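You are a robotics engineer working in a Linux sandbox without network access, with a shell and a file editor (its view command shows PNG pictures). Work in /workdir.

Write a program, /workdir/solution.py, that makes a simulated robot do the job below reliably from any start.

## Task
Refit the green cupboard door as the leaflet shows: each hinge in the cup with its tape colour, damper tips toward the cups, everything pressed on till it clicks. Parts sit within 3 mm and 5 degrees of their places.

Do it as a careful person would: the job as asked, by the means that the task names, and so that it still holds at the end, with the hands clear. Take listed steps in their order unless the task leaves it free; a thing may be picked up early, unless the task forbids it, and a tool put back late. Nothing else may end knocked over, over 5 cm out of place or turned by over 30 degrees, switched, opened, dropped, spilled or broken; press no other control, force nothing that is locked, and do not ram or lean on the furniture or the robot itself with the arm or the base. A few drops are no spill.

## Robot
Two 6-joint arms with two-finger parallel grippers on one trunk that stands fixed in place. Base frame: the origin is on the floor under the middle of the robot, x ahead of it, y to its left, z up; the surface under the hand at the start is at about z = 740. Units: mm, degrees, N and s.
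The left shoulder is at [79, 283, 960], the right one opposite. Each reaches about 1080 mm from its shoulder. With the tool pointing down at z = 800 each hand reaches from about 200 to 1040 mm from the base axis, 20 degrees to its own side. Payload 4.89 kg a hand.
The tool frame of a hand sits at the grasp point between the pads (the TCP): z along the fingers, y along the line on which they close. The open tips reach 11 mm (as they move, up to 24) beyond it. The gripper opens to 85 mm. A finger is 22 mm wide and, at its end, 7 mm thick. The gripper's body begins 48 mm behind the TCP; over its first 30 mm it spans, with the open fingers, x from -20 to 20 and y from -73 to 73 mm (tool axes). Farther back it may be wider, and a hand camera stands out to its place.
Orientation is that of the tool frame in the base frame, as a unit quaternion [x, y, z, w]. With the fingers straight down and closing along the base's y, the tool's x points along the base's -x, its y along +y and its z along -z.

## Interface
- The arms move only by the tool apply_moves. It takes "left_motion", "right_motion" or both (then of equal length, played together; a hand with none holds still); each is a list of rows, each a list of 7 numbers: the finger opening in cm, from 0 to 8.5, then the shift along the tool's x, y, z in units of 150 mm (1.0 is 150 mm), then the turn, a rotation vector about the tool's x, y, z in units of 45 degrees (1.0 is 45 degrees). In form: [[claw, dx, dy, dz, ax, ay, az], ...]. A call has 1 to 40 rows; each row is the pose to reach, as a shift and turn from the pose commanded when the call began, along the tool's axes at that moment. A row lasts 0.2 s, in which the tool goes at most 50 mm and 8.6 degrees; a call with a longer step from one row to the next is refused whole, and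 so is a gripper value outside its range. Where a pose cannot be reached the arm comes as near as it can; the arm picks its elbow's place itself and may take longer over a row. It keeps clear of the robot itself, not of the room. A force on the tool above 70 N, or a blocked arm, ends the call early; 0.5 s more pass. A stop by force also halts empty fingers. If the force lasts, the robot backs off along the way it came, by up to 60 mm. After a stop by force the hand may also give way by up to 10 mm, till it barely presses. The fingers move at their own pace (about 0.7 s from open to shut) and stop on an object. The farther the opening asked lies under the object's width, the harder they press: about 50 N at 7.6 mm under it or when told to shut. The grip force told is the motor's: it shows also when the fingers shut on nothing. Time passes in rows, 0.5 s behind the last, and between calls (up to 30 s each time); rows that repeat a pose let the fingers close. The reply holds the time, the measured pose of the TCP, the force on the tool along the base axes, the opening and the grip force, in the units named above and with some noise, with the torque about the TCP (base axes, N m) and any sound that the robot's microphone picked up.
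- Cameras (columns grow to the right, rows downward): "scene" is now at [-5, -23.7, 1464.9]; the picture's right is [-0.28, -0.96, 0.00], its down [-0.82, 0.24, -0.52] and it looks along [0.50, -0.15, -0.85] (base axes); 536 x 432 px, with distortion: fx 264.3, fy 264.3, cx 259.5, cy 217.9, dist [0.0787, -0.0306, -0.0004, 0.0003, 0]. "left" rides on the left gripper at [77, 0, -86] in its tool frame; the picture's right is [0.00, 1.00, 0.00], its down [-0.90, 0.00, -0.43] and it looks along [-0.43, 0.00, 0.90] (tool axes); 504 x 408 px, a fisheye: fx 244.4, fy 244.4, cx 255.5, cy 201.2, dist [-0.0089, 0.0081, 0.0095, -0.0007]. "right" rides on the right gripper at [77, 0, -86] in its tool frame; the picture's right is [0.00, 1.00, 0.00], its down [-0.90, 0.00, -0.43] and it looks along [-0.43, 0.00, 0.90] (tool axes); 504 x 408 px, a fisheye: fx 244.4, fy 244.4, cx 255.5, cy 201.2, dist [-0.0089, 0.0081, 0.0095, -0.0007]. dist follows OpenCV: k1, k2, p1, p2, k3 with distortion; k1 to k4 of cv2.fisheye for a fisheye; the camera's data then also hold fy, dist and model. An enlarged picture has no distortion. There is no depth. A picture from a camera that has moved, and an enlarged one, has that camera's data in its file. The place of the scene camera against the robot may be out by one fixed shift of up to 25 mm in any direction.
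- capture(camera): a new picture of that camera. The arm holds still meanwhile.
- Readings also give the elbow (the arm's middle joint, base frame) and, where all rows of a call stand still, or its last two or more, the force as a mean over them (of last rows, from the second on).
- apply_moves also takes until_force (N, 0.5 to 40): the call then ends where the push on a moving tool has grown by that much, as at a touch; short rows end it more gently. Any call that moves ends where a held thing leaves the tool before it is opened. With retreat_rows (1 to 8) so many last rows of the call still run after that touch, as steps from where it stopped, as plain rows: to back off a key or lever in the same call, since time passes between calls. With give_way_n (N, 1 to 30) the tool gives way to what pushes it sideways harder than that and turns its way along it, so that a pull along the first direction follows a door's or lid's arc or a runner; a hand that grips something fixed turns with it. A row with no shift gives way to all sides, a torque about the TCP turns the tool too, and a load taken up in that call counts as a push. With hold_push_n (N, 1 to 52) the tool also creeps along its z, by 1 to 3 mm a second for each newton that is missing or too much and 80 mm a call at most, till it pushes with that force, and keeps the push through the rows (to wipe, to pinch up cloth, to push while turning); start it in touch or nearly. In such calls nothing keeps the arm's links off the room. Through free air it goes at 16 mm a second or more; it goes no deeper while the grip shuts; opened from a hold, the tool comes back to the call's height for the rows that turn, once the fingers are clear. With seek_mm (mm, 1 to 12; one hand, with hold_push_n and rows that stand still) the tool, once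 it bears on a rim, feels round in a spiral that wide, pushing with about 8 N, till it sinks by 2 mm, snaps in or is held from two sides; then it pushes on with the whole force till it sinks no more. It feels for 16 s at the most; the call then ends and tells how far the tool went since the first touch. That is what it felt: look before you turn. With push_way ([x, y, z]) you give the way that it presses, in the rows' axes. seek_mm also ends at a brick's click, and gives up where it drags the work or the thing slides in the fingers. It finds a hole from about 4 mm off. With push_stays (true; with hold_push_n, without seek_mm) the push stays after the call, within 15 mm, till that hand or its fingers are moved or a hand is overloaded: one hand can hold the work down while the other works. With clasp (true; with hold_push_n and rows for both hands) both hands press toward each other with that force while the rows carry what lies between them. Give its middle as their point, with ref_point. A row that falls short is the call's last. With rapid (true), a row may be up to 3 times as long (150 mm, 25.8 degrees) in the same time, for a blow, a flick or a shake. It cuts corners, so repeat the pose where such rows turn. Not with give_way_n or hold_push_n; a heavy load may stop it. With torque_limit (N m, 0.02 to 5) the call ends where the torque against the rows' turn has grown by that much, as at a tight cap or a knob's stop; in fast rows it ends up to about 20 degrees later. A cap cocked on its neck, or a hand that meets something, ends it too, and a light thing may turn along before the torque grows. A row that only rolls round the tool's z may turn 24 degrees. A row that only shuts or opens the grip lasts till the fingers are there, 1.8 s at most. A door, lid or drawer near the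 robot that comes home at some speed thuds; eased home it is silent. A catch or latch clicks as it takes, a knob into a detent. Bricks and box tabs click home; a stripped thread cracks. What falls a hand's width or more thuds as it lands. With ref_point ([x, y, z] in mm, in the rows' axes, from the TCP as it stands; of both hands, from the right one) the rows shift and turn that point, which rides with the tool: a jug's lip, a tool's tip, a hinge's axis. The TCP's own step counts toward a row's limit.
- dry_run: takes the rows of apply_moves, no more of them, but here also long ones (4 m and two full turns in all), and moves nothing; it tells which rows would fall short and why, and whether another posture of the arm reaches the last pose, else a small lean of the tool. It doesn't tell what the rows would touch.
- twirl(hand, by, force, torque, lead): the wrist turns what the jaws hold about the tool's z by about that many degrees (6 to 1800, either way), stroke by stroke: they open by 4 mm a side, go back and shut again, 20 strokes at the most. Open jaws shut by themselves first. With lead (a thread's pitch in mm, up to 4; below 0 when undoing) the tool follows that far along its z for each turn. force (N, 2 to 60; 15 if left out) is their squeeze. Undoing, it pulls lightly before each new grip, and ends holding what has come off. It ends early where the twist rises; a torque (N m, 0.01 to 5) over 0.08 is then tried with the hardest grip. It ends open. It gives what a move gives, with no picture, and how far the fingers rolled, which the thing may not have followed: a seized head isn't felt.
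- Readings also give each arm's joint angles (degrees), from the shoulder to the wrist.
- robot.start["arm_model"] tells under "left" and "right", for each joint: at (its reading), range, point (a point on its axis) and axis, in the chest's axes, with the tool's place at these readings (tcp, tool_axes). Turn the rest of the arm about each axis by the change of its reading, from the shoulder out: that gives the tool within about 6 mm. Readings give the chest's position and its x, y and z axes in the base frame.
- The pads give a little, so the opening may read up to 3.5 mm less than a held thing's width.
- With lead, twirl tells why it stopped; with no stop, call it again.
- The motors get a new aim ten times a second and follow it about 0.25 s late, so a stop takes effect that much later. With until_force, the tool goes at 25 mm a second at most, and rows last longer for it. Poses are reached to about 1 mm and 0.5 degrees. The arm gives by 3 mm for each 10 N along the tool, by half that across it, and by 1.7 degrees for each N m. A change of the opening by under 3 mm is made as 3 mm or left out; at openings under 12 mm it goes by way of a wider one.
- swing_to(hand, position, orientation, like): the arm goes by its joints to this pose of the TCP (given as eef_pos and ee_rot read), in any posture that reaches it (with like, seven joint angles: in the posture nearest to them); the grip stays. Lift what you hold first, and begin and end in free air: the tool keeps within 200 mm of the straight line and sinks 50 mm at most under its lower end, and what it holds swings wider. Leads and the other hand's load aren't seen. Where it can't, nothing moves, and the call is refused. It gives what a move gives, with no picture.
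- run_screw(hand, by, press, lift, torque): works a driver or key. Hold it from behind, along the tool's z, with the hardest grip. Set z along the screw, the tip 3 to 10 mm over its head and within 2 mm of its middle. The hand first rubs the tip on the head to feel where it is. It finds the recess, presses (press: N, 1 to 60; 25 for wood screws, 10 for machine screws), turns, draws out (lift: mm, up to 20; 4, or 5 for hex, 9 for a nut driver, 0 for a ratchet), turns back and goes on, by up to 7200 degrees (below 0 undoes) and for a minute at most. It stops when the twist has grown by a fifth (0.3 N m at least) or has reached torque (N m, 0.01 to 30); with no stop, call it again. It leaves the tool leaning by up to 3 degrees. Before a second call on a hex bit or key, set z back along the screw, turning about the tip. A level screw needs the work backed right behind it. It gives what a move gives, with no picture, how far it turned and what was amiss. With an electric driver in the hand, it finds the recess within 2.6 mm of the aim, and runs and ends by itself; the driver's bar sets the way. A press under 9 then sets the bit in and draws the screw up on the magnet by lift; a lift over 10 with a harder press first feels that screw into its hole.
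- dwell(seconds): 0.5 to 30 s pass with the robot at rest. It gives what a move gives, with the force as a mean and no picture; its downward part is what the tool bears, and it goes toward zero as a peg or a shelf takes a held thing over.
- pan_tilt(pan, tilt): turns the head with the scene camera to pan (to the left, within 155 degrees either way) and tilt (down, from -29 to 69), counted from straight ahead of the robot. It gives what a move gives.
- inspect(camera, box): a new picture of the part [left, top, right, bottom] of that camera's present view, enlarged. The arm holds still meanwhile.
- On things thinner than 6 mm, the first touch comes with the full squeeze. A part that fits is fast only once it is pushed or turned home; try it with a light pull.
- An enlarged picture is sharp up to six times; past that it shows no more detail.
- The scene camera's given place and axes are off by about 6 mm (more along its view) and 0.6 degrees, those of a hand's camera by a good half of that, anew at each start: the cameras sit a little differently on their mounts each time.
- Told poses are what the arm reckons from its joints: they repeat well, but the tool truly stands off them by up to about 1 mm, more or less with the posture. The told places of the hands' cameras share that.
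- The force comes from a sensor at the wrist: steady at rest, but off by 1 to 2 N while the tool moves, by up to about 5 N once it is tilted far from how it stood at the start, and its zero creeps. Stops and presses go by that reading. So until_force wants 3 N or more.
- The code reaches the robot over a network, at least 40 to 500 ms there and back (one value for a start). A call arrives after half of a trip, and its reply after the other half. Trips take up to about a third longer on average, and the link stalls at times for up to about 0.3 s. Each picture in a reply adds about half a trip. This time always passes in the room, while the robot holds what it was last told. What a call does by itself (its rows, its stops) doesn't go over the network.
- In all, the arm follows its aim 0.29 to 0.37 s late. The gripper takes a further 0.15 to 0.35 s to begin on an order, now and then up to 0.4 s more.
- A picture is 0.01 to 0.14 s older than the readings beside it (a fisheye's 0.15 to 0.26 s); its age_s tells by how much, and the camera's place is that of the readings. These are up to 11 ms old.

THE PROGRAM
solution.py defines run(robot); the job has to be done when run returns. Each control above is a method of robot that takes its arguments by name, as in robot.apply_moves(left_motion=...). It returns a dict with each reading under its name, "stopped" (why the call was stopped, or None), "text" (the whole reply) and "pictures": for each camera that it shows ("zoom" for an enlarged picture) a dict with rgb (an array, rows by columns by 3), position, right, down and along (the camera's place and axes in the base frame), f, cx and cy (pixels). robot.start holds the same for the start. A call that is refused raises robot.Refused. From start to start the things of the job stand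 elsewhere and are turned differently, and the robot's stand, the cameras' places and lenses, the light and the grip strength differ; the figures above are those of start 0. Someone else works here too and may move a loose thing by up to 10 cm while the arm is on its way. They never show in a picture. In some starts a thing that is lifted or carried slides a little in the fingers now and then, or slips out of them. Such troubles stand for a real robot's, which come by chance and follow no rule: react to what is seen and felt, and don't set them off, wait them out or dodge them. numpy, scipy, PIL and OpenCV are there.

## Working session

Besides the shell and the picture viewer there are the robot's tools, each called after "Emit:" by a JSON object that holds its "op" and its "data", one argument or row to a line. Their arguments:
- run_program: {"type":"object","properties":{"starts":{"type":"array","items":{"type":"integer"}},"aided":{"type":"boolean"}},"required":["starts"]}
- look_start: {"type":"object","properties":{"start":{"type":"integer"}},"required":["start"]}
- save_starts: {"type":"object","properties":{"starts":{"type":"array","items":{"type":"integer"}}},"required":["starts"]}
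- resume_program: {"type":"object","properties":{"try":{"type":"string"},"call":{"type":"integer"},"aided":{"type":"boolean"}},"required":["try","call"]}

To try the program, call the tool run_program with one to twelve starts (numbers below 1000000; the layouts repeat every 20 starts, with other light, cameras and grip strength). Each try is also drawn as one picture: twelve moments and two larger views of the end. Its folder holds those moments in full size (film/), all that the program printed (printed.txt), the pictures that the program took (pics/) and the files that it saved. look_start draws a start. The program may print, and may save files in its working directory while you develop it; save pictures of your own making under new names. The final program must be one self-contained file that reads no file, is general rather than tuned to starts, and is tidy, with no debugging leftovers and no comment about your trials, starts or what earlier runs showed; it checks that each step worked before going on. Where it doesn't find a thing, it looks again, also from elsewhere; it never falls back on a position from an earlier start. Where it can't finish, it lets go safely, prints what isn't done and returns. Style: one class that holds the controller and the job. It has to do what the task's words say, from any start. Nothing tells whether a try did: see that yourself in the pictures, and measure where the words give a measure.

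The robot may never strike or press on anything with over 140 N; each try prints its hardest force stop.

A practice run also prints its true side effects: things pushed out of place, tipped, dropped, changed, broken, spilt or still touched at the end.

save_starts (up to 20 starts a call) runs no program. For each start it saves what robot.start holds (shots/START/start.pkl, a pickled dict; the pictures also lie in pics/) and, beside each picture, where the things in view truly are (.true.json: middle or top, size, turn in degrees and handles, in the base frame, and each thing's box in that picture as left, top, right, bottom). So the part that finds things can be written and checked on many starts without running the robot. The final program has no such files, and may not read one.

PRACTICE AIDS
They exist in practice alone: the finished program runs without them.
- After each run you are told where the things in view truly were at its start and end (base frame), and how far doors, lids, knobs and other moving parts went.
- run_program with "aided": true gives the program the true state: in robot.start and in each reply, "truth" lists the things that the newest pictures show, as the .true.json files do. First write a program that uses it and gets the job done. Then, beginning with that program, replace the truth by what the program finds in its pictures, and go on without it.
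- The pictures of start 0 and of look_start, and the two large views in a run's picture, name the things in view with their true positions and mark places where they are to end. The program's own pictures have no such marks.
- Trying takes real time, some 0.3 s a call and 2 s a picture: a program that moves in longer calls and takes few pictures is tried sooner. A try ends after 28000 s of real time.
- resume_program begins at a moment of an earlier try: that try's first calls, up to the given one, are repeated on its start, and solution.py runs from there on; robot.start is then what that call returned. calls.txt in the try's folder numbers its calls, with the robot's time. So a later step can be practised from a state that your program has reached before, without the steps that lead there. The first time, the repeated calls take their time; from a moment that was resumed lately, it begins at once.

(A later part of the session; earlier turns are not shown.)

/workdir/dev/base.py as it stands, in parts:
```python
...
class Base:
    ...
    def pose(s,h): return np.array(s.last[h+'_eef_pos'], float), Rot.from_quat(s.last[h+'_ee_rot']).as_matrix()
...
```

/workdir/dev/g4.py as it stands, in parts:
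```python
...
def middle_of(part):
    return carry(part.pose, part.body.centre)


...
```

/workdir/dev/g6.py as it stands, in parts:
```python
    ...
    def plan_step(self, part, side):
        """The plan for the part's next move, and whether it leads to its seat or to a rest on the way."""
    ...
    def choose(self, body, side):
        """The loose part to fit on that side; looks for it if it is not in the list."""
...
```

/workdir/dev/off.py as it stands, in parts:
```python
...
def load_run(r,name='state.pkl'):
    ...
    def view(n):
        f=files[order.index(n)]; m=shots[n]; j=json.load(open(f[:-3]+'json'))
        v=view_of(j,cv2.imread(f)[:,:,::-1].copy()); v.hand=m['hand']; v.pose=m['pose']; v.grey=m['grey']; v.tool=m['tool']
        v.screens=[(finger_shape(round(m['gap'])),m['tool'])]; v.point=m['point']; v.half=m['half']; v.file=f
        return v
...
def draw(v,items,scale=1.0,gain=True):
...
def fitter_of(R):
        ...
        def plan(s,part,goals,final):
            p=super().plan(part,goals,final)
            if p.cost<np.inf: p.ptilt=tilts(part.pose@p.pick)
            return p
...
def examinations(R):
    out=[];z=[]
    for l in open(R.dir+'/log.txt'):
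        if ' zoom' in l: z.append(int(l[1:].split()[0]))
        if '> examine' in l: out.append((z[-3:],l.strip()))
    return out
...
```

```bash
cd /workdir; for s in 30 32 37 38 39 40; do echo "== $s"; grep -v zoom runs/019_start$s/log.txt | grep -B14 -A1 "^#.*held thing left" | grep -E "plan|aside|held thing|confirm|rows6 w" | cut -c1-175; done
```

```text
== 30
  > plan flange cover -1 False cost 0.69 r w23 open35 tilt 0/0 tip [0. 0. 3.] [1006s]
  > confirm flange cover 0.81 112.00 [-0.02  0.16 -0.02] 0.01 [1019s]
#344 t758 apply r rows6 w35 {'until_force': 4} [ 566.2 -432.4  775.9] F [ 0.4  0.5 -0.8] gap 35.3 0.1  
#345 t761 apply r rows6 w15  [ 566.3 -432.4  776. ] F [ 0.1  0.6 -0.5] gap 22.8 57.0  
#346 t764 apply r rows6 w15  [ 566.  -432.3  798.2] F [ 0.4  0.2 -0.9] gap 22.8 56.7  
#348 t766 apply r rows24 w15  [ 559.  -410.   818.9] F [ 0.5 -0.4 -0.3] gap 14.9 0.1 stopped in row 5 (right hand): the held thing left the tool; the commanded pose is now the
#349 t769 apply r rows6 w31  [ 559.1 -409.9  818.9] F [ 0.8 -0.4 -0.3] gap 30.7 0.1  
  > plan arm cover 1 True cost 0.34 l w25 open37 tilt 0/0 tip [-0.   0.   6.5] [1716s]
  > confirm arm cover 0.92 98.50 [0.03 0.17 0.03] 0.01 [1732s]
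#574 t1274 apply l rows6 w17  [421.1 243.3 770.9] F [-0.2  0.8 -0.6] gap 24.8 56.9  
#575 t1276 apply l rows6 w17  [420.6 243.4 792.6] F [-0.6  0.3 -2. ] gap 24.8 56.7  
#577 t1280 apply l rows27 w17  [506.4 132.2 850.7] F [-0.8  0.  -1.9] gap 17.2 0.1 stopped in row 14 (left hand): the held thing left the tool; the commanded pose is now the m
  > TROUBLE the left hand did not get there (stopped in row 14 (left hand): the held thing left the tool; the commanded pose is now the measured one) [1755s]
== 32
#550 t1026 apply r rows6 w22  [ 490.4 -285.1  798.9] F [ 0.3 -0.3  0.8] gap 22.8 0.1  
  > plan buffer 1 True cost 1.52 r w14 open26 tilt 10/80 tip [-2.4  0.  10.2] [1512s]
  > confirm buffer 0.80 80.00 [-0.01  0.05  0.01] 0.01 [1522s]
#566 t1056 apply r rows6 w26 {'until_force': 4} [ 493.5 -282.9  800.1] F [ 0.7 -0.8  0.8] gap 26.0 0.0  
#567 t1059 apply r rows6 w6  [ 493.5 -282.9  800.1] F [ 0.8 -0.8  1.1] gap 13.9 39.3  
#568 t1061 apply r rows6 w6  [ 493.3 -282.9  821.8] F [ 0.6 -0.2  0.5] gap 13.9 39.6  
#570 t1068 apply r rows37 w6  [ 428.  -110.6  808.2] F [ 2.5  0.9 -3.9] gap 5.3 0.1 stopped in row 33 (right hand): the held thing left the tool; the commanded pose is now the
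  > TROUBLE the right hand did not get there (stopped in row 33 (right hand): the held thing left the tool; the commanded pose is now the measured one) [1546s]
== 37
  > plan buffer -1 True cost 2.00 r w14 open26 tilt 18/72 tip [-2.7  0.   9.9] [1548s]
#547 t1081 apply r rows6 w26  [ 638.  -594.8  804.1] F [1.1 0.5 1. ] gap 26.3 0.1  
  > confirm buffer 0.83 85.00 [0.01 0.21 0.12] 0.01 [1563s]
#552 t1090 apply r rows6 w6  [ 647.9 -588.   767.6] F [1.  0.5 1.2] gap 13.7 37.1  
#553 t1092 apply r rows6 w6  [ 648.  -588.2  789.4] F [ 1.6  0.6 -0.1] gap 13.7 37.2  
#555 t1094 apply r rows30 w6  [ 616.8 -558.7  824.9] F [1.1 0.6 0.8] gap 6.1 0.0 stopped in row 5 (right hand): the held thing left the tool; the commanded pose is now the mea
  > TROUBLE the right hand did not get there (stopped in row 5 (right hand): the held thing left the tool; the commanded pose is now the measured one) [1579s]
#632 t1254 apply r rows6 w26  [ 449.9 -179.1  798.4] F [0.1 0.6 0.2] gap 25.9 0.1  
  > plan buffer 1 True cost 1.98 r w14 open26 tilt 18/72 tip [-2.7  0.   9.9] [1831s]
  > confirm buffer 0.80 85.00 [ 0.1  -0.06  0.1 ] 0.01 [1841s]
#649 t1289 apply r rows6 w6  [ 434.2 -176.7  798.9] F [1.1 0.6 1. ] gap 14.0 50.8  
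#650 t1291 apply r rows6 w6  [ 434.6 -175.8  820.9] F [ 1.   0.3 -0.3] gap 14.0 50.8  
#652 t1295 apply r rows22 w6  [406.7 -39.9 820.5] F [-3.4  0.  -2.9] gap 6.1 0.1 stopped in row 15 (right hand): the held thing left the tool; the commanded pose is now the me
  > TROUBLE the right hand did not get there (stopped in row 15 (right hand): the held thing left the tool; the commanded pose is now the measured one) [1857s]
== 38
  > plan buffer 1 True cost 1.55 r w14 open26 tilt 14/76 tip [-2.6  0.  10. ] [1685s]
  > confirm buffer 0.75 81.00 [ 0.15 -0.25 -0.24] 0.02 [1694s]
#638 t1172 apply r rows6 w6  [ 384.4 -156.8  768.4] F [-0.9  0.3  0.9] gap 14.0 44.3  
#639 t1174 apply r rows6 w6  [ 384.  -156.8  789.9] F [-0.9  0.5  0.1] gap 14.0 44.7  
#641 t1175 apply r rows32 w6  [ 389.5 -122.4  822.9] F [-0.9  0.2  0.6] gap 6.0 0.2 stopped in row 5 (right hand): the held thing left the tool; the commanded pose is now the 
  > TROUBLE the right hand did not get there (stopped in row 5 (right hand): the held thing left the tool; the commanded pose is now the measured one) [1708s]
== 39
  > plan hinge 1 True cost 0.00 r w18 open30 tilt 0/0 tip [26.  0.  8.] [536s]
  > confirm hinge 0.78 381.50 [ 0.53 -0.2  -0.29] 0.01 [547s]
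#229 t387 apply r rows6 w30 {'until_force': 4} [703.9 -24.7 794.2] F [ 0.   0.9 -0.7] gap 30.1 0.1  
#230 t389 apply r rows6 w10  [704.3 -25.2 794.2] F [ 0.2  1.1 -1.1] gap 18.0 52.4  
#231 t391 apply r rows6 w10  [704.4 -25.5 816.4] F [ 0.6  0.7 -1.5] gap 18.0 52.1  
#233 t395 apply r rows24 w10  [ 694.9 -109.7  843.9] F [0.2 1.1 0. ] gap 9.9 0.2 stopped in row 15 (right hand): the held thing left the tool; the commanded pose is now the me
  > TROUBLE the right hand did not get there (stopped in row 15 (right hand): the held thing left the tool; the commanded pose is now the measured one) [563s]
== 40
  > plan flange cover 1 True cost 0.63 l w70 open82 tilt 0/1 tip [-10.    0.    1.5] [848s]
  > confirm flange cover 0.91 111.50 [ 0.3   0.01 -0.11] 0.02 [860s]
#317 t614 apply l rows6 w62  [477.7 252.4 758.8] F [0.1 0.7 3.3] gap 69.9 41.9  
#318 t616 apply l rows6 w62  [478.9 252.1 779.7] F [ 0.7  0.2 -0.1] gap 69.9 41.8  
#320 t623 apply l rows31 w62  [491.3 -26.1 810.1] F [0.5 0.1 0.1] gap 60.8 0.0 stopped in row 29 (left hand): the held thing left the tool; the commanded pose is now the measu
  > TROUBLE the left hand did not get there (stopped in row 29 (left hand): the held thing left the tool; the commanded pose is now the measured one) [882s]
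```

```bash
cd /workdir; grep '^  >' runs/019_start21/log.txt | grep -E "plan buffer|examine.*buffer" | tail -12 | cut -c1-170
```

```text
  > examine right [ 349.49 -129.6   777.42] (buffer 0.81 36.39 [ 349.28 -130.47  777.69] 89.96) [1993s]
  > plan buffer -1 False cost 2.79 r w18 open30 tilt 0/0 tip [-4.  -0.   1.8] [1997s]
  > examine right [ 349.52 -129.5   777.51] (buffer 0.73 29.91 [ 349.9  -129.18  777.6 ] 89.88) [2046s]
  > plan buffer -1 False cost 2.79 r w18 open30 tilt 0/0 tip [-4.  -0.   1.8] [2050s]
  > examine right [ 349.96 -128.84  777.63] (buffer 0.65 22.18 [ 350.39 -128.71  777.72] 90.19) [2104s]
  > plan buffer -1 False cost 2.79 r w18 open30 tilt 0/0 tip [-4.  -0.   1.8] [2107s]
  > examine right [ 350.53 -128.81  777.9 ] (buffer 0.77 32.64 [ 350.42 -128.5   777.57] 90.69) [2155s]
  > plan buffer -1 False cost 2.80 r w14 open26 tilt 1/2 tip [-3.9 -0.   4.6] [2158s]
  > examine right [ 349.26 -129.7   777.69] (buffer 0.73 29.27 [ 349.61 -130.38  777.41] 89.71) [2204s]
  > plan buffer -1 False cost 2.82 r w18 open30 tilt 0/0 tip [-4.  -0.   1.8] [2207s]
  > examine right [ 349.62 -129.93  777.23] (buffer 0.77 32.52 [ 349.65 -129.67  777.53] 90.41) [2252s]
  > plan buffer -1 False cost 2.81 r w18 open30 tilt 0/0 tip [-4.  -0.   1.8] [2256s]
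```

```bash
cd /workdir; cat dev/g3.py
```

```text
# ---------------------------------------------------------------- finding things

BINS, NEUTRAL, TEMPLATE_POINTS = 8, 0.38, 60


def tint(rgb):
    rgb = np.asarray(rgb, np.float32) + 12
    return rgb / rgb.mean(-1, keepdims=True)


def is_coloured(view, pixels):
    return np.linalg.norm(tint(sample(view.smooth, pixels[None])[0]) - view.grey, axis=1) > 0.2


def pixels_of(view, points):
    return project(view, carry(inverse(view.pose), points))


def on_level(view, pixels, height):
    """Where the rays through the pixels meet a level plane."""
    rays = np.column_stack([(pixels - view.centre) / view.f, np.ones(len(pixels))]) @ view.pose[:3, :3].T
    return view.pose[:3, 3] + rays * ((height - view.pose[2, 3]) / np.minimum(rays[:, 2:], -0.05))


def picture_edges(view):
    """Pixels, directions and strengths of the edges in a picture."""
    image = view.smooth.astype(np.float32)
    slopes = np.stack([cv2.Sobel(image, cv2.CV_32F, k, 1 - k) for k in (1, 0)], -1)
    channel = (slopes ** 2).sum(-1).argmax(-1)
    slope = np.take_along_axis(slopes, channel[..., None, None], 2)[:, :, 0] / (image.mean(2)[..., None] + 45) / 5
    contrast = np.linalg.norm(slope, axis=2)
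    least = max(0.018, 3.5 * np.median(contrast))
    across, down = np.moveaxis((slope * 4000).astype(np.int16), 2, 0).copy()
    rows, columns = np.nonzero(cv2.Canny(across, down, 4000 * least, 7000 * least, L2gradient=True))
    contrast = contrast[rows, columns]
    return (np.column_stack([columns, rows]).astype(float), unit(slope[rows, columns, ::-1] * [1, -1]),
            contrast ** 2 / (contrast ** 2 + 0.025 ** 2))


def sift_edges(view, things, only_grey=True):
    """Keeps the edges that no known thing accounts for, and marks where the view is blind."""
    pixels, tangent, strength = view.edges
    blind, known = np.zeros((2, *view.rgb.shape[:2]), np.uint8)
    for body, pose in [*things, *view.screens]:
        to_camera = inverse(view.pose) @ pose
        corners = carry(to_camera, body.corners).reshape(-1, 8, 3)
        scale = view.f / max(np.linalg.norm(corners, axis=2).min(), 60)
        width = int(2.6 * scale + 1)
        if any(body is b for b in (DOOR, JIG, BOARD, TABLE)):
            index, points, _ = visible_edges(body, inverse(to_camera)[:3, 3])
            ends = points[:, None] + np.array([-2.4, 2.4])[:, None] * body.edges[index, None, 3:6]
            cv2.polylines(known, np.int32(project(view, carry(to_camera, ends)).clip(-9e3, 9e3)), False, 1, width)
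            continue
        for solid in corners[corners[:, :, 2].max(1) > 1]:
            hull = cv2.convexHull(np.int32(project(view, solid).clip(-2e4, 2e4)))
            cv2.fillConvexPoly(blind, hull, 1)
            cv2.polylines(blind, [hull], True, 1, width)
    at = tuple(pixels.T[::-1].astype(int))
    keep = blind[at] == 0
    if only_grey and len(pixels):
        normal = 3 * tangent[:, ::-1] * [1, -1]
        keep &= ~(is_coloured(view, pixels + normal) & is_coloured(view, pixels - normal))
    view.loose, view.shared = keep & (known[at] == 0), keep & (known[at] > 0)
    view.known, view.blind = known, blind


def level_grid(corner, size, cell):
    steps = np.stack(np.meshgrid(np.arange(size[0]), np.arange(size[1]), [0], indexing="ij"), -1)[:, :, 0]
    return corner + cell * steps


def direction_bins(tangent):
    return np.rint(np.arctan2(tangent[..., 1], tangent[..., 0]) * BINS / np.pi).astype(int) % BINS


def edge_map(view, corner, size, cell):
    """Edge strength by direction on a level grid, and which of its cells the view shows."""
    pixels, tangent, strength = view.edges
    points = on_level(view, pixels, corner[2])
    bins = direction_bins(on_level(view, pixels + tangent, corner[2]) - points)
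    cells = np.rint((points - corner)[:, :2] / cell).astype(int)
    keep = ((cells >= 0) & (cells < size)).all(1)
    strength = strength * view.loose + NEUTRAL * view.shared
    out = np.zeros((BINS, *size), np.float32)
    np.maximum.at(out, (bins[keep], *cells[keep].T), strength[keep])
    grid = pixels_of(view, level_grid(corner, size, cell))
    return out, in_picture(view, grid, 2) & (sample(view.blind, grid) == 0)


def spread(strength):
    strength = np.maximum(strength, 0.65 * np.maximum(np.roll(strength, 1, 0), np.roll(strength, -1, 0)))
    return np.maximum(strength, 0.7 * ndimage.maximum_filter(strength, (1, 3, 3)))


def find_outline(outline, views, corner, extent, yaws, cell=4.0):
    """The best pose, within an area, of an outline (edge samples) that lies flat at the corner's height."""
    rim = int(np.linalg.norm(outline[:, :2], axis=1).max() / cell) + 2
    size = (np.asarray(extent) / cell).astype(int)
    maps = [edge_map(v, corner - [rim * cell, rim * cell, 0], size + 2 * rim, cell) for v in views]
    support = sum((spread(strength) - NEUTRAL) * seen for strength, seen in maps)
    support /= np.maximum(sum(seen.astype(np.float32) for _, seen in maps), 1)
    best = -np.inf, None
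    for yaw in yaws:
        rot = turn(Z, yaw)
        cells = np.rint(carry(rot, outline[:, :3])[:, :2] / cell).astype(int) + rim
        score = sum(support[k, i:i + size[0], j:j + size[1]]
                    for k, (i, j) in zip(direction_bins(carry(rot, outline[:, 3:6])), cells)) / len(outline)
        if score.max() > best[0]:
            best = score.max(), shift(corner + cell * np.r_[np.unravel_index(score.argmax(), size), 0]) @ rot
    return best


def loose_spots(views, corner, extent, cell=4.0):
    """Places where edges of several directions crowd that nothing accounts for, the strongest first."""
    size = (np.asarray(extent) / cell).astype(int)
    angles = 2j * np.pi * np.arange(BINS) / BINS
    total, count = np.zeros((2, *size))
    for view in views:
        strength, seen = edge_map(view, corner, size, cell)
        strength = ndimage.gaussian_filter(strength * (strength > NEUTRAL + 0.01), (0, 8 / cell, 8 / cell))
        total += seen * np.sqrt(np.maximum(strength.sum(0) - np.abs(np.tensordot(np.exp(angles), strength, 1)), 0))
        count += seen
    crowd = (total / np.maximum(count, 1.3)) ** 2
    peaks = np.argwhere((crowd == ndimage.maximum_filter(crowd, 7)) & (crowd > 0.06))
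    return [corner + cell * np.r_[p, 0] for p in peaks[np.argsort(-crowd[tuple(peaks.T)])]]


def sphere(count):
    height = 1 - (2 * np.arange(count) + 1) / count
    angle = np.arange(count) * np.pi * (3 - np.sqrt(5))
    radius = np.sqrt(1 - height ** 2)
    return np.column_stack([radius * np.cos(angle), radius * np.sin(angle), height])


def tipped(a, b):
    """The least rotation that takes the direction a to b."""
    axis = np.cross(a, b)
    return turn(unit(axis) if np.linalg.norm(axis) > 1e-6 else unit(np.cross(a, [0.6, 0.8, 0])), angle_between(a, b))


def prepare_search(body):
    """Lists the ways in which a part can lie, and its outline from every side."""
    ups = np.vstack([np.eye(3), -np.eye(3), sphere(130)])
    if body.turns == 0:
        ups = np.array([turn(Y, a)[:3, 2] for a in range(0, 181, 15)])
    elif body.turns == 2:
        ups = ups[ups[:, 0] + 0.01 * ups[:, 1] >= 0]
    ups = ups[np.abs(ups) @ (body.size > 65) < 0.5]
    body.cell = float(np.clip(body.size.max() / 30, 1.5, 3.5))
    yaws = np.linspace(0, 360, int(np.pi * np.linalg.norm(body.size[:2]) / body.cell / 2.2), endpoint=False)
    body.lies = np.array([(turn(Z, yaw) @ tipped(up, Z))[:3, :3] for up in ups for yaw in yaws])
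    body.sights, body.outlines, body.lengths = sphere(200), [], []
    for sight in body.sights:
        index, points, _ = visible_edges(body, body.centre + 300 * sight)
        length = np.cumsum(np.linalg.norm(np.cross(body.edges[index, 3:6], sight), axis=1))
        chosen = np.searchsorted(length, length[-1] * (np.arange(TEMPLATE_POINTS) + 0.5) / TEMPLATE_POINTS)
        body.outlines.append(np.stack([points[chosen] - body.centre, body.edges[index[chosen], 3:6]]))
        body.lengths.append(length[-1])
    body.outlines, body.lengths = np.array(body.outlines), np.array(body.lengths)


def template_scores(body, view, centre, steps):
    """The support for each way the part can lie, at each cell of a level window round the centre."""
    rim = int(0.75 * np.linalg.norm(body.size) / body.cell) + 1
    width, reach = 2 * steps + 1, rim + steps
    strength, seen = edge_map(view, centre - reach * body.cell * (X + Y), (2 * reach + 1,) * 2, body.cell)
    support = np.where(seen, np.rint(4 * spread(strength)), 1).astype(np.uint8)
    windows = np.lib.stride_tricks.sliding_window_view(support, (width, width), (1, 2)).reshape(-1, width ** 2)
    eye = view.pose[:3, 3] - centre
    sight = np.argmax(eye @ body.lies @ body.sights.T, axis=1)
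    points, tangent = np.moveaxis(body.outlines[sight] @ body.lies.transpose(0, 2, 1)[:, None], 1, 0)
    flat, ahead = (eye + (p - eye) * eye[2] / (eye[2] - p[..., 2:]) for p in (points, points + tangent))
    cells = np.clip(np.rint(flat[..., :2] / body.cell).astype(int) + rim, 0, 2 * rim)
    rows = np.ravel_multi_index((direction_bins(ahead - flat), cells[..., 0], cells[..., 1]),
                                (BINS, 2 * rim + 1, 2 * rim + 1))
    scores = np.zeros((len(rows), width ** 2), np.uint8)
    for column in rows.T:
        scores += windows[column]
    return scores.reshape(-1, width, width), body.lengths[sight]


def same_pose(body, a, b, distance, angle):
    if np.linalg.norm(carry(a, body.centre) - carry(b, body.centre)) > distance:
        return False
    if body.turns == 0:
        return angle_between(a[:3, 2], b[:3, 2]) < angle
    return any(apart(a @ turn(Z, 180 * k), b)[1] < angle for k in range(body.turns))


def guess_poses(body, views, spot, radius, floors, count):
    """The likeliest poses of a part whose middle is near the spot and that lies on one of the floors."""
    centre = np.r_[spot[:2], np.mean(floors) + 12]
    steps = int((radius + 7) / body.cell) + 1
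    maps = [template_scores(body, v, centre, steps) for v in views]
    worth = lambda scores, lengths: (scores / (4.0 * TEMPLATE_POINTS) - NEUTRAL) * lengths
    hope = sum(worth(scores.max((1, 2)), lengths) for scores, lengths in maps)
    cells, found = np.arange(-steps, steps + 1), []
    for k in np.argsort(-hope)[:120]:
        depth = -((body.corners - body.centre) @ body.lies[k, 2]).min()
        rises = np.arange(min(floors) - 3, max(floors) + 2, 3.0) + depth - centre[2]
        total = 0
        for view, (scores, lengths) in zip(views, maps):
            eye = view.pose[:3, 3] - centre
            i, j = (np.clip(np.rint(e + (cells - e) * eye[2] / (eye[2] - rises[:, None])).astype(int) + steps,
                            0, 2 * steps) for e in eye[:2] / body.cell)
            total = total + worth(scores[k][i[:, :, None], j[:, None]], lengths[k])
        level, i, j = np.unravel_index(total.argmax(), total.shape)
        middle = centre + [cells[i] * body.cell, cells[j] * body.cell, rises[level]]
        found.append((total.max() / len(views), frame(body.lies[k], middle) @ shift(-body.centre)))
    best = []
    for score, pose in sorted(found, key=lambda f: -f[0]):
        if len(best) < count and not any(same_pose(body, pose, other, 6, 22) for _, other in best):
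            best.append((score, pose))
    return best


def coloured_share(body, pose, views):
    """How much of what the views show within the body's outline is coloured, as wood is."""
    corners = carry(pose, body.corners).reshape(-1, 8, 3)
    bulky = body.halves.prod(1) > 0.2 * body.halves.prod(1).max()
    inside = (0.6 * corners + 0.4 * corners.mean(1, keepdims=True))[bulky].reshape(-1, 3)
    return float(np.mean([is_coloured(v, pixels_of(v, inside)).mean() for v in views]))


def judge(body, pose, views, others, tolerance):
    """A sighting: the share of the body's edges that are there, and how much edge length that explains."""
    share, count = agreement(body, pose, views, tolerance, others, 0.5)
    share -= 0.5 * max(0.0, coloured_share(body, pose, views) - 0.4)
    return Record(body=body, pose=pose, share=share, worth=(share - NEUTRAL) * count / len(views))


def lowest_point(body, pose):
    edges = body.edges[body.edges[:, 13] == 0]
    return float((carry(pose, edges[:, :3])[:, 2] - edges[:, 12]).min())


def polish(sighting, views, others, floors, tolerance):
    """Shakes a fitted pose a few times in case a better fit lies close by, and tries it flat on a floor."""
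    body, dice = sighting.body, np.random.default_rng(0)
    reaches = (3 * tolerance + 0.8, 3 * tolerance, 2 * tolerance, 1.5 * tolerance)
    lever = np.hypot(np.roll(body.size, 1), np.roll(body.size, 2)) / 2
    merit = lambda s: s.share - 0.03 * max(0, min(floors) - 1 - lowest_point(body, s.pose))
    for _ in range(6):
        shake = twist(dice.normal(size=6) * np.r_[0.8, 0.8, 1.2, 1.8 / lever])
        pose = sighting.pose @ shift(body.centre) @ shake @ shift(-body.centre)
        rival = judge(body, refine(body, pose, views, reaches, others, NEARBY), views, others, tolerance)
        sighting = max(sighting, rival, key=merit)
    up = sighting.pose[2, :3]
    face = np.sign(up) * (np.abs(up) == np.abs(up).max())
    if angle_between(up, face) < 22 and body is not HINGE and body is not BUFFER:
        pose = sighting.pose @ shift(body.centre) @ tipped(face, up) @ shift(-body.centre)
        pose = shift(min(np.array(floors) - lowest_point(body, pose), key=abs) * Z) @ pose
        trust = np.r_[np.where(face, 1, 0.25), np.where(face, 0.06, 100)]
        level = judge(body, refine(body, pose, views, reaches, others, trust), views, others, tolerance)
        if level.share > merit(sighting) - 0.05:
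            return level
    return sighting


def identify(spot, kinds, views, others, floors, tolerance):
    """The part that best accounts for the edges at a spot."""
    guesses = [(score, body, pose) for body in kinds
               for score, pose in guess_poses(body, views, spot, body.size.max() / 2, floors, 5)]
    guesses.sort(key=lambda g: -g[0])
    sightings = []
    for score, body, pose in guesses[:12]:
        if score > max(6, 0.5 * guesses[0][0]):
            pose = refine(body, pose, views, (1.3 * body.cell, body.cell, 1.3, 1.0, 1.7 * tolerance), others, NEARBY)
            sightings.append(judge(body, pose, views, others, tolerance))
    sightings.sort(key=lambda s: -s.worth)
    leaders = [s for k, s in enumerate(sightings) if s.worth > 0.4 * sightings[0].worth
               and not any(t.body is s.body and same_pose(s.body, s.pose, t.pose, 5, 25) for t in sightings[:k])]
    return max((polish(s, views, others, floors, tolerance) for s in leaders[:3]), key=lambda s: s.worth, default=None)


# ---------------------------------------------------------------- cameras

def camera_pose(picture):
    axes = np.column_stack([picture["right"], picture["down"], picture["along"]])
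    return frame(Rotation.from_matrix(axes).as_matrix(), picture["position"])


def view_of(picture, rgb):
    return Record(rgb=rgb, smooth=cv2.GaussianBlur(rgb, (0, 0), 0.8), f=picture["f"], screens=[],
                  centre=np.array([picture["cx"], picture["cy"]]), told=camera_pose(picture),
                  pose=camera_pose(picture))


def fisheye_pixel(lens, point):
    angle = np.radians(angle_between(point, Z))
    bent = angle * (1 + sum(k * angle ** (2 * n + 2) for n, k in enumerate(lens["dist"])))
    return np.array([lens["cx"], lens["cy"]]) + lens["f"] * bent * unit(point[:2])


def grey_of(views):
    """The tint that grey things have in these pictures."""
    tints = np.concatenate([tint(v.rgb[::6, ::6]).reshape(-1, 3) for v in views])
    grey = np.ones(3)
    for share in (50, 40, 30):
        off = np.linalg.norm(tints - grey, axis=1)
        grey = np.median(tints[off <= np.percentile(off, share)], axis=0)
    return grey


def green_slab(picture, height):
    """The pose of the door-sized green patch in a picture of the head camera, if there is one."""
    matrix = np.array([[picture["f"], 0, picture["cx"]], [0, picture.get("fy", picture["f"]), picture["cy"]], [0, 0, 1]])
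    view = view_of(picture, cv2.undistort(picture["rgb"], matrix, np.asarray(picture.get("dist", np.zeros(5)))))
    colour = tint(view.smooth) / grey_of([view])
    green = (colour[..., 1] - np.maximum(colour[..., 0], colour[..., 2]) > 0.07).astype(np.uint8)
    count, labels = cv2.connectedComponents(cv2.morphologyEx(green, cv2.MORPH_OPEN, np.ones((3, 3))))
    for label in np.argsort(-np.bincount(labels.ravel())[1:])[:4] + 1:
        points = on_level(view, np.argwhere(labels == label)[:, ::-1].astype(float), height)
        corners = cv2.boxPoints(cv2.minAreaRect(points[:, :2].astype(np.float32)))
        short, long = sorted((corners[1] - corners[0], corners[2] - corners[1]), key=np.linalg.norm)
        if abs(np.linalg.norm(short) - 225) < 40 and abs(np.linalg.norm(long) - 360) < 45:
            short = short * np.sign(short @ corners.mean(0))
            return shift(*corners.mean(0), height) @ turn(Z, np.degrees(np.arctan2(short[1], short[0])))
    return None


def locate_door(view, guess, radius, yaws):
    """Finds the door in one picture, within a radius of the guess."""
    view.edges = picture_edges(view)
    sift_edges(view, [], only_grey=False)
    outline = DOOR.edges[DOOR.edges[:, 2] == 0]
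    _, pose = find_outline(outline, [view], guess[:3, 3] - radius * (X + Y), (2 * radius, 2 * radius),
                           yaw_of(guess) + np.asarray(yaws), radius / 14)
    return refine(DOOR, pose, [view], (radius / 7, radius / 10, 1.5, 1, 1), [(JIG, pose)],
                  (0.02, 0.02, 0.02, 0.3, 0.3, 0.1))


def calibrate(views, door):
    """How the camera sits off its told place, and where the door lies at its known height, from its edges."""
    error = np.eye(4)
    stiffness = np.diag(np.array([0.05] * 3 + [20] * 3 + [0.01, 0.01, 1e3, 1e4, 1e4, 1]) ** 2)
    for reach in (None, None, 2, 1.2, 0.8, 0.6):
        matches = [match_edges(v, DOOR, inverse(v.told @ error) @ door if reach else inverse(v.pose) @ v.door,
                               reach or 1.0, [(JIG, np.eye(4))]) for v in views]
        matches = [m for m in matches if m]

        def residuals(step):
            return np.concatenate([misses(m, inverse(m.view.told @ error @ twist(step[:6])) @ door @ twist(step[6:]))
                                   for m in matches])

        step, _ = robust_step(residuals, 12, np.concatenate([m.weight for m in matches]),
                              reach / 3 if reach else 4, (stiffness, np.zeros(12)))
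        error, door = error @ twist(step[:6]), door @ twist(step[6:])
    return error, shift(door[:3, 3]) @ turn(Z, yaw_of(door))
```

```bash
cd /workdir; grep '^  >' runs/019_start39/log.txt | sed -n '/TROUBLE/,$p' | grep -v outline | head -40 | cut -c1-140;  dev/o <<'EOF'
R=load_run('019_start39'); ims=[]
ex=examinations(R)
z=[x for x in ex if x[0][0]>233]
for zs,l in z[:3]:
    print(zs,l[:100])
    for n in zs: ims.append(cv2.resize(draw(R.view(n),[]),(400,400)))
cv2.imwrite('/tmp/a.png',np.vstack([np.hstack(ims[i:i+3]) for i in range(0,len(ims),3)]))
EOF
```

```text
  > TROUBLE the right hand did not get there (stopped in row 15 (right hand): the held thing left the tool; the commanded pose is now the me
  > examine right [701.46 -90.4  751.46] None [581s]
  > hint [ 754.46 -117.4   751.46] (hinge 0.48 40.00) [599s]
  > examine right [761.98 -60.14 757.33] (hinge 0.44 25.10 [761.74 -59.78 757.51] 138.22) [618s]
  > STATE 261 [618s]
  > hint [ 757.18 -119.42  751.46] (hinge 0.52 51.66) [683s]
  > examine left [762.47 -59.34 756.45] (hinge 0.41 12.54 [761.97 -60.47 757.51] 139.60) [705s]
  > examine right [ 889.18 -631.42  751.46] None [734s]
  > hint [ 757.18 -119.42  751.46] (hinge 0.54 47.31) [793s]
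  > examine left [762.37 -59.51 756.42] (hinge 0.43 20.09 [761.63 -60.21 757.88] 139.07) [811s]
  > examine right [ 885.18 -635.42  751.46] None [839s]
  > hint [ 757.18 -119.42  751.46] (hinge 0.55 57.35) [898s]
  > examine left [761.96 -59.5  756.8 ] (hinge 0.42 14.40 [761.83 -60.11 757.71] 139.02) [917s]
  > examine right [ 889.18 -635.42  751.46] None [943s]
  > hint [ 757.18 -119.42  751.46] (hinge 0.59 75.81) [996s]
  > examine left [762.45 -59.39 756.72] (hinge 0.42 15.15 [761.74 -60.11 757.55] 138.20) [1015s]
  > examine right [ 889.18 -631.42  751.46] None [1041s]
[237, 240, 243] > examine right [701.46 -90.4  751.46] None [581s]
[255, 258, 261] > examine right [761.98 -60.14 757.33] (hinge 0.44 25.10 [761.74 -59.78 757.51] 138.22) [618s]
[302, 305, 308] > examine left [762.47 -59.34 756.45] (hinge 0.41 12.54 [761.97 -60.47 757.51] 139.60) [705s]
```

View /tmp/a.png

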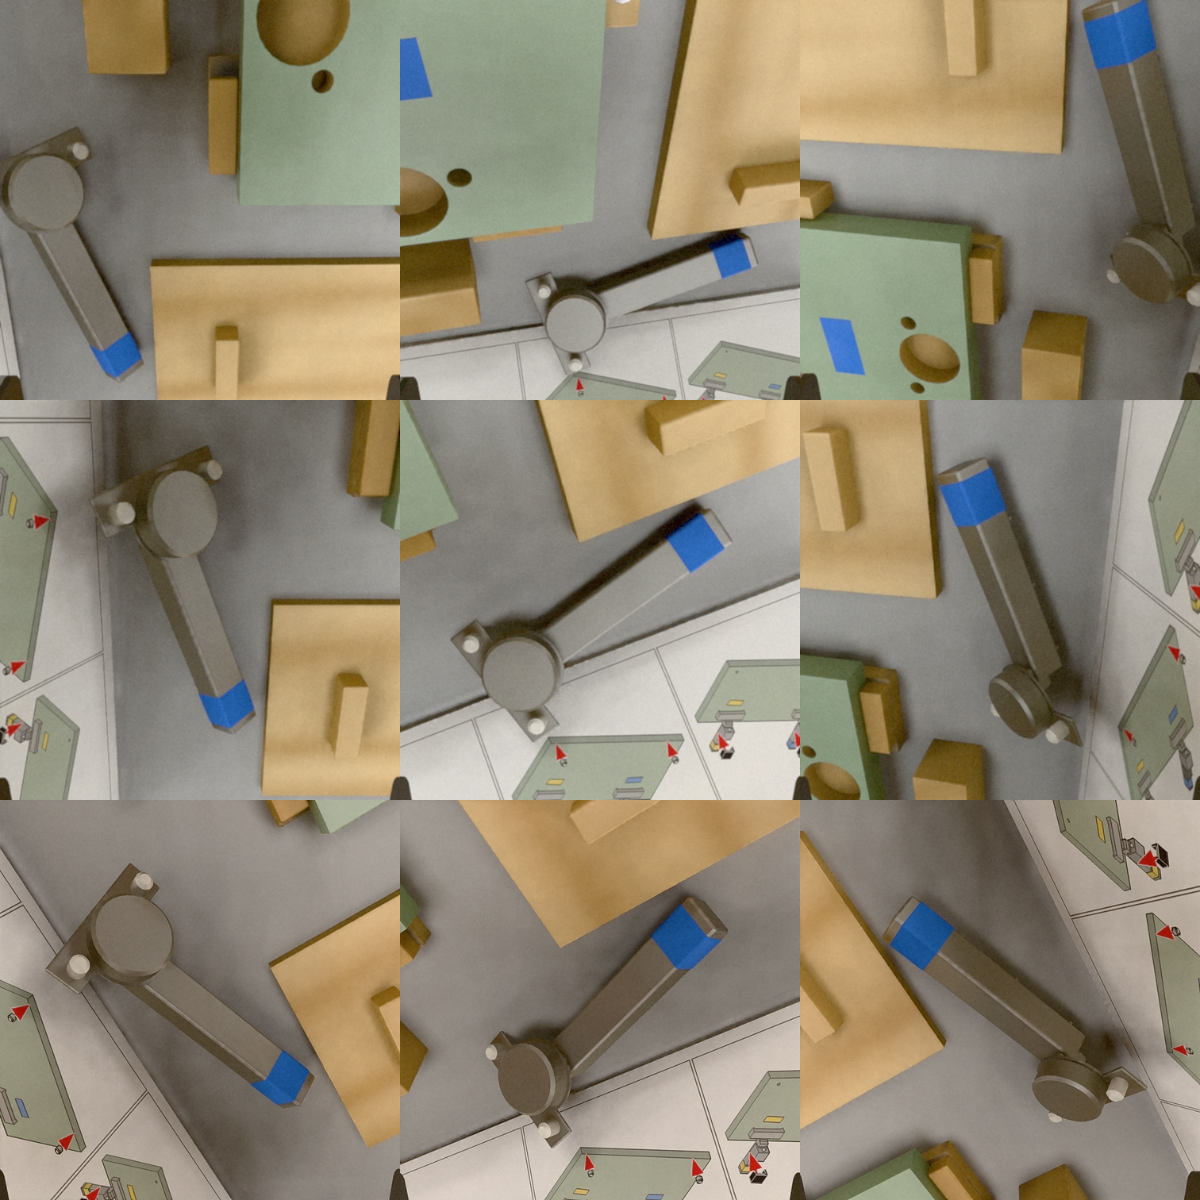

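```bash
cd /workdir; grep -E "^(569|570|571)\b" runs/019_start32/calls.txt | cut -c1-300; ls runs/019_start32/pics | tail -400 | sed 's/.*_//' | sort | uniq -c; dev/o <<'EOF'
for r,n in (('019_start32',570),('019_start37',652),('019_start37',555),('019_start38',641)):
    R=load_run(r)
    st=[int(l.split()[2]) for l in open(R.dir+'/log.txt') if '> STATE' in l]
    s=max(x for x in st if x<n); e=fitter_of(load_run(r,f'state{s}.pkl'))
    nxt=[l for l in open(R.dir+'/log.txt') if '> plan' in l or '> STATE' in l]
    l=nxt[[i for i,x in enumerate(nxt) if f'STATE {s} ' in x][0]+1]; side=int(l.split()[3])
    p=e.choose(BUFFER,side); plan,final=e.plan_step(p,side)
    print(r,n,'pick',middle_of(p),'toolz pick',(p.pose@plan.pick)[:3,2],'toolz place',(plan.goal@plan.grasp)[:3,2],'seat',plan.goal[:3,3],'table',[t[:3,3] for t in e.table])
    print([x.strip()[:110] for x in open(R.dir+'/log.txt') if '> examine' in x and 'buffer' in x][-4:])
EOF
```

```text
569 1061.0 s dry_run
570 1068.3 s apply_moves
571 1070.9 s apply_moves
    200 zoom.json
    200 zoom.png
019_start32 570 pick [ 504.24 -279.3   776.72] toolz pick [ 0.17  0.05 -0.98] toolz place [ 0.49 -0.85 -0.17] seat [ 436.95 -129.85  772.16] table [array([340.06, 130.04, 738.88])]
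['> examine left [ 387.68 -133.97  745.34] (buffer 0.78 34.49 [ 388.15 -133.8   746.43] 89.83) [358s]', '> examine right [ 428.46 -677.53  746.31] (buffer 0.71 28.04 [ 429.19 -677.34  745.59] 89.69) [445s]', '> examine right [ 500.03 -279.14  777.  ] (buffer 0.82 35.34 [ 504.24 -279.3   776.72] 90.06) [1510s]']
019_start37 652 pick [ 448.82 -176.56  777.55] toolz pick [ 0.32 -0.01 -0.95] toolz place [-0.67 -0.67 -0.31] seat [386.01 -29.94 772.46] table [array([289.56, 229.56, 739.16])]
['> examine right [ 708.68 -523.13  746.1 ] (buffer 0.74 30.54 [ 708.76 -523.24  746.28] 89.58) [518s]', '> examine right [ 660.02 -579.32  746.03] (buffer 0.82 37.78 [ 659.9  -579.13  746.39] 90.03) [1545s]', '> examine right [ 543.07 -639.89  745.83] (buffer 0.78 33.86 [ 543.2  -639.57  746.26] 89.76) [1642s]', '> examine right [ 448.85 -179.03  777.66] (buffer 0.73 31.60 [ 448.82 -176.56  777.55] 90.38) [1827s]']
019_start37 555 pick [ 659.9  -579.13  746.39] toolz pick [ 0.26  0.18 -0.95] toolz place [ 0.    0.95 -0.31] seat [ 385.91 -329.94  772.46] table [array([289.56, 229.56, 739.16])]
['> examine right [ 708.68 -523.13  746.1 ] (buffer 0.74 30.54 [ 708.76 -523.24  746.28] 89.58) [518s]', '> examine right [ 660.02 -579.32  746.03] (buffer 0.82 37.78 [ 659.9  -579.13  746.39] 90.03) [1545s]', '> examine right [ 543.07 -639.89  745.83] (buffer 0.78 33.86 [ 543.2  -639.57  746.26] 89.76) [1642s]', '> examine right [ 448.85 -179.03  777.66] (buffer 0.73 31.60 [ 448.82 -176.56  777.55] 90.38) [1827s]']
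019_start38 641 pick [ 384.72 -141.96  747.71] toolz pick [ 0.02  0.24 -0.97] toolz place [ 0.69 -0.69 -0.24] seat [437.21  70.69 773.16] table [array([340.99, 330.08, 739.84])]
['> examine left [ 385.61 -141.7   746.49] (buffer 0.69 27.58 [ 384.72 -141.96  747.71] 90.06) [308s]', '> examine right [ 473.33 -467.74  746.08] (buffer 0.71 29.19 [ 472.81 -467.96  747.08] 89.67) [452s]', '> examine right [349.09 -38.09 750.67] (buffer 0.77 35.90 [348.95 -38.13 750.3 ] 134.67) [1760s]', '> examine right [500.75 -78.67 778.19] (buffer 0.78 32.84 [500.27 -79.11 778.01] 89.46) [1817s]']
```

```bash
cd /workdir; python3 - <<'EOF'
import glob,re,numpy as np
n=0
for d in sorted(glob.glob('runs/01[689]_*')):
    last=''
    for l in open(d+'/log.txt'):
        if '> plan' in l: last=l[9:].strip()
        if '> held' in l:
            v=np.array(re.search(r'\[(.*?)\]',l).group(1).split(),float); n+=1
            if np.linalg.norm(v[:3])>1.3 or np.linalg.norm(v[3:])>3.5:
                print(d[5:],re.sub(r'cost \S+ |True |open\d+ | \[\d+s\]','',last),'| share',l.split()[2],v.round(1))
print(n)
EOF
```

```text
016_start21 hinge -1 r w18 tilt 9/0 tip [26.  0.  8.] | share 0.71 [ 1.5 -0.5 -1.5  0.  -1.3 -0. ]
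016_start21 hinge 1 l w18 tilt 1/10 tip [26.7  0.   8. ] | share 0.70 [ 1.2  0.3 -1.3 -0.  -1.1  0. ]
016_start23 hinge -1 r w18 tilt 0/0 tip [26.  0.  6.] | share 0.65 [ 0.5  0.4 -1.3 -0.  -1.1  0. ]
016_start23 hinge 1 r w18 tilt 10/0 tip [26.  0.  6.] | share 0.72 [ 0.5  0.4 -2.4 -0.  -2.6  0.1]
016_start24 hinge 1 l w18 tilt 9/0 tip [26.  0.  6.] | share 0.67 [ 3.   0.3 -2.  -0.  -2.1  0. ]
016_start24 hinge -1 r w18 tilt 5/10 tip [27.4  0.   4. ] | share 0.64 [ 0.8 -0.3 -1.4 -0.  -0.6  0. ]
016_start24 damper -1 r w25 tilt 0/0 tip [0.  0.  6.5] | share 0.78 [-0.1 -0.3 -2.8  0.  -0.1  0. ]
016_start25 hinge 1 l w18 tilt 9/0 tip [26.  0.  6.] | share 0.81 [ 2.2  0.   0.  -0.  -0.6  0. ]
016_start25 hinge -1 r w18 tilt 9/0 tip [26.  0.  6.] | share 0.70 [ 1.1  0.  -1.4  0.  -1.4 -0. ]
016_start25 flange cover -1 r w70 tilt 12/10 tip [-0.2  0.   5.1] | share 0.76 [-1.1 -0.7  0.7  0.   4.5 -0. ]
016_start25 arm cover 1 l w25 tilt 10/10 tip [0.8 0.  4.5] | share 0.86 [ 1.   0.3 -1.8 -0.  -4.7  0. ]
016_start26 flange cover -1 r w70 tilt 0/0 tip [0.  0.  3.5] | share 0.88 [ 1.7  0.5  0.   0.  -5.1 -0. ]
016_start27 hinge 1 l w18 tilt 9/0 tip [26.  0.  6.] | share 0.69 [ 0.4 -0.2 -1.2  0.1 -0.9 -0.2]
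016_start27 hinge -1 r w18 tilt 9/0 tip [26.  0.  8.] | share 0.72 [ 0.7 -0.4 -2.5  0.  -2.1 -0. ]
016_start28 hinge -1 r w18 tilt 5/10 tip [27.4  0.   4. ] | share 0.66 [ 1.3 -0.3 -1.2 -0.  -0.4  0. ]
016_start28 hinge 1 r w18 tilt 9/0 tip [26.  0.  8.] | share 0.68 [ 0.6 -0.3 -1.2  0.  -1.  -0. ]
018_start21 hinge -1 r w18 tilt 9/0 tip [26.  0.  8.] | share 0.65 [ 1.4 -0.  -1.4  0.  -0.8 -0.1]
018_start21 flange cover -1 l w70 tilt 0/1 tip [-0.   0.   3.5] | share 0.87 [ 0.8 -0.3 -1.1 -0.   0.2 -0. ]
018_start23 hinge 1 l w18 tilt 10/0 tip [26.  0.  6.] | share 0.66 [ 1.1 -0.2 -0.9  0.  -0.4 -0. ]
018_start23 damper -1 r w25 tilt 30/30 tip [-2.6  0.  10.5] | share 0.82 [-0.5  1.  -0.8 -0.   1.   0. ]
018_start24 hinge -1 r w18 tilt 5/10 tip [27.4  0.   4. ] | share 0.65 [ 0.7 -0.3 -1.6 -0.  -1.   0. ]
018_start24 hinge 1 r w18 tilt 10/0 tip [26.  0.  8.] | share 0.59 [-0.3 -0.4 -1.6  0.  -1.1 -0. ]
018_start24 flange cover -1 r w70 tilt 12/10 tip [-0.2  0.   5.1] | share 0.81 [ 1.5  0.4 -0.6 -0.  -6.   0. ]
018_start24 flange cover 1 r w70 tilt 0/0 tip [-0.   0.   3.5] | share 0.77 [ 1.6  0.2 -1.1  0.  -4.1 -0. ]
018_start26 hinge -1 r w18 tilt 3/0 tip [26.  0.  6.] | share 0.63 [ 1.2 -0.3 -0.9 -0.  -1.2  0. ]
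018_start29 hinge 1 l w18 tilt 10/0 tip [26.  0.  8.] | share 0.70 [ 1.3 -0.3 -2.3  0.  -2.2 -0. ]
018_start29 hinge -1 r w18 tilt 0/0 tip [26.  0.  8.] | share 0.66 [ 1.2  0.3 -3.3 -0.  -2.6  0.1]
018_start30 hinge 1 l w18 tilt 0/0 tip [26.  0.  8.] | share 0.78 [ 2.2 -0.1 -0.4  0.  -0.2  0. ]
018_start30 flange cover -1 r w70 tilt 0/0 tip [-0.   0.   3.5] | share 0.87 [-0.3  0.7 -3.2  0.  -1.5 -0. ]
018_start30 flange cover 1 r w70 tilt 0/0 tip [-0.   0.   3.5] | share 0.75 [-1.5  0.6 -3.1 -0.   3.1 -0. ]
018_start30 arm cover 1 l w25 tilt 0/0 tip [-0.   0.   6.5] | share 0.93 [ 0.  -0.2 -2.7  0.   0.9  0. ]
018_start30 buffer 1 l w14 tilt 16/76 tip [-2.6  0.  10. ] | share 0.81 [-1.  -0.4  0.9  0.   1.7  0. ]
018_start31 hinge -1 r w18 tilt 9/0 tip [26.  0.  8.] | share 0.66 [ 1.2 -0.3 -1.2 -0.  -1.   0.1]
018_start31 hinge 1 r w18 tilt 9/0 tip [26.  0.  6.] | share 0.78 [-0.3 -0.2  0.2  0.   3.5  0. ]
018_start31 damper -1 r w25 tilt 0/0 tip [-0.   0.   4.5] | share 0.83 [ 0.1 -0.1 -2.2  0.  -0.1 -0. ]
018_start32 hinge -1 r w18 tilt 3/0 tip [26.  0.  8.] | share 0.62 [ 1.3  0.1 -2.7 -0.  -3.   0. ]
018_start32 flange cover 1 r w70 tilt 0/0 tip [-0.   0.   3.5] | share 0.81 [ 1.4  0.7 -0.8  0.  -2.7 -0. ]
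018_start33 hinge 1 l w18 tilt 0/0 tip [26.  0.  8.] | share 0.69 [ 0.3  0.6 -1.6 -0.  -1.5 -0. ]
018_start33 hinge -1 r w18 tilt 9/0 tip [26.  0.  8.] | share 0.60 [ 0.7 -0.5 -1.3 -0.  -0.7  0.1]
018_start34 hinge 1 l w18 tilt 0/0 tip [26.  0.  8.] | share 0.71 [-1.4  0.9 -1.5  0.   0.1 -0.1]
018_start34 hinge -1 r w18 tilt 9/0 tip [26.  0.  8.] | share 0.73 [ 1.  -0.4 -1.6  0.  -1.4  0. ]
018_start34 arm cover -1 l w25 tilt 10/10 tip [4.2 0.  3.8] | share 0.88 [-0.4  1.  -2.8 -0.   0.4  0. ]
018_start34 buffer 1 l w14 tilt 18/72 tip [-2.7  0.   9.9] | share 0.84 [-0.8  0.9  0.5  0.   0.3 -0. ]
018_start35 flange cover -1 l w70 tilt 0/0 tip [-0.   0.   3.5] | share 0.83 [-0.7 -0.9 -0.8  0.  -0.1 -0. ]
018_start35 flange cover 1 l w70 tilt 9/0 tip [-0.   0.   3.5] | share 0.80 [-1.  -0.5  0.8  0.   1.3  0.1]
018_start35 buffer 1 l w14 tilt 16/76 tip [-2.6  0.  10. ] | share 0.81 [-0.8 -0.4  0.2  0.   6.1 -0. ]
018_start36 flange cover 1 l w70 tilt 0/0 tip [-0.   0.   3.5] | share 0.87 [ 1.2  0.6 -1.2  0.  -3.8 -0. ]
018_start36 arm cover 1 l w25 tilt 0/0 tip [-0.   0.   2.5] | share 0.91 [ 1.   0.2 -2.2 -0.  -0.6  0. ]
019_start21 hinge -1 r w18 tilt 9/0 tip [26.  0.  8.] | share 0.71 [ 2.2 -0.7 -3.   0.  -2.3 -0. ]
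019_start23 hinge 1 r w18 tilt 10/0 tip [26.  0.  8.] | share 0.65 [-0.2 -0.  -1.6 -0.  -1.3  0. ]
019_start30 hinge 1 l w18 tilt 0/0 tip [26.  0.  8.] | share 0.58 [ 3.8  0.4 -3.9 -0.  -3.3  0. ]
019_start30 flange cover 1 r w70 tilt 0/0 tip [-0.   0.   3.5] | share 0.78 [-1.9  0.2 -0.4  0.   4.3  0. ]
019_start32 hinge -1 r w18 tilt 4/0 tip [26.  0.  8.] | share 0.61 [ 0.2  0.1 -1.9  0.  -1.8 -0. ]
019_start37 hinge -1 r w18 tilt 9/0 tip [26.  0.  8.] | share 0.71 [ 2.4 -0.3 -3.9  0.  -2.  -0.1]
019_start37 hinge 1 r w18 tilt 0/0 tip [26.  0.  8.] | share 0.74 [ 0.9 -0.5 -3.   0.  -2.  -0. ]
019_start37 flange cover 1 r w70 tilt 0/0 tip [-0.   0.   3.5] | share 0.80 [-0.8  0.1 -1.   0.   0.9 -0. ]
019_start38 flange cover -1 r w70 tilt 0/0 tip [-0.   0.   3.5] | share 0.84 [-0.3 -1.2 -0.5 -0.   0.   0. ]
019_start38 arm cover -1 l w25 tilt 27/10 tip [-0.1  0.   8.5] | share 0.91 [-0.1 -0.9 -2.5  0.  -0.2 -0. ]
019_start40 hinge -1 r w18 tilt 9/0 tip [26.  0.  6.] | share 0.58 [ 0.8  0.3 -2.   0.  -1.8  0. ]
019_start40 damper -1 r w25 tilt 10/10 tip [-1.1  0.   8.5] | share 0.71 [-0.4 -0.  -1.3 -0.   0.1 -0. ]
019_start40 damper 1 l w25 tilt 25/1 tip [-0.   0.   8.5] | share 0.79 [-0.2 -0.7 -2.9  0.  -0.4  0. ]
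019_start40 arm cover 1 l w25 tilt 0/1 tip [-0.   0.   2.5] | share 0.91 [ 0.1 -0.2 -2.4 -0.  -1.3  0. ]
261
```

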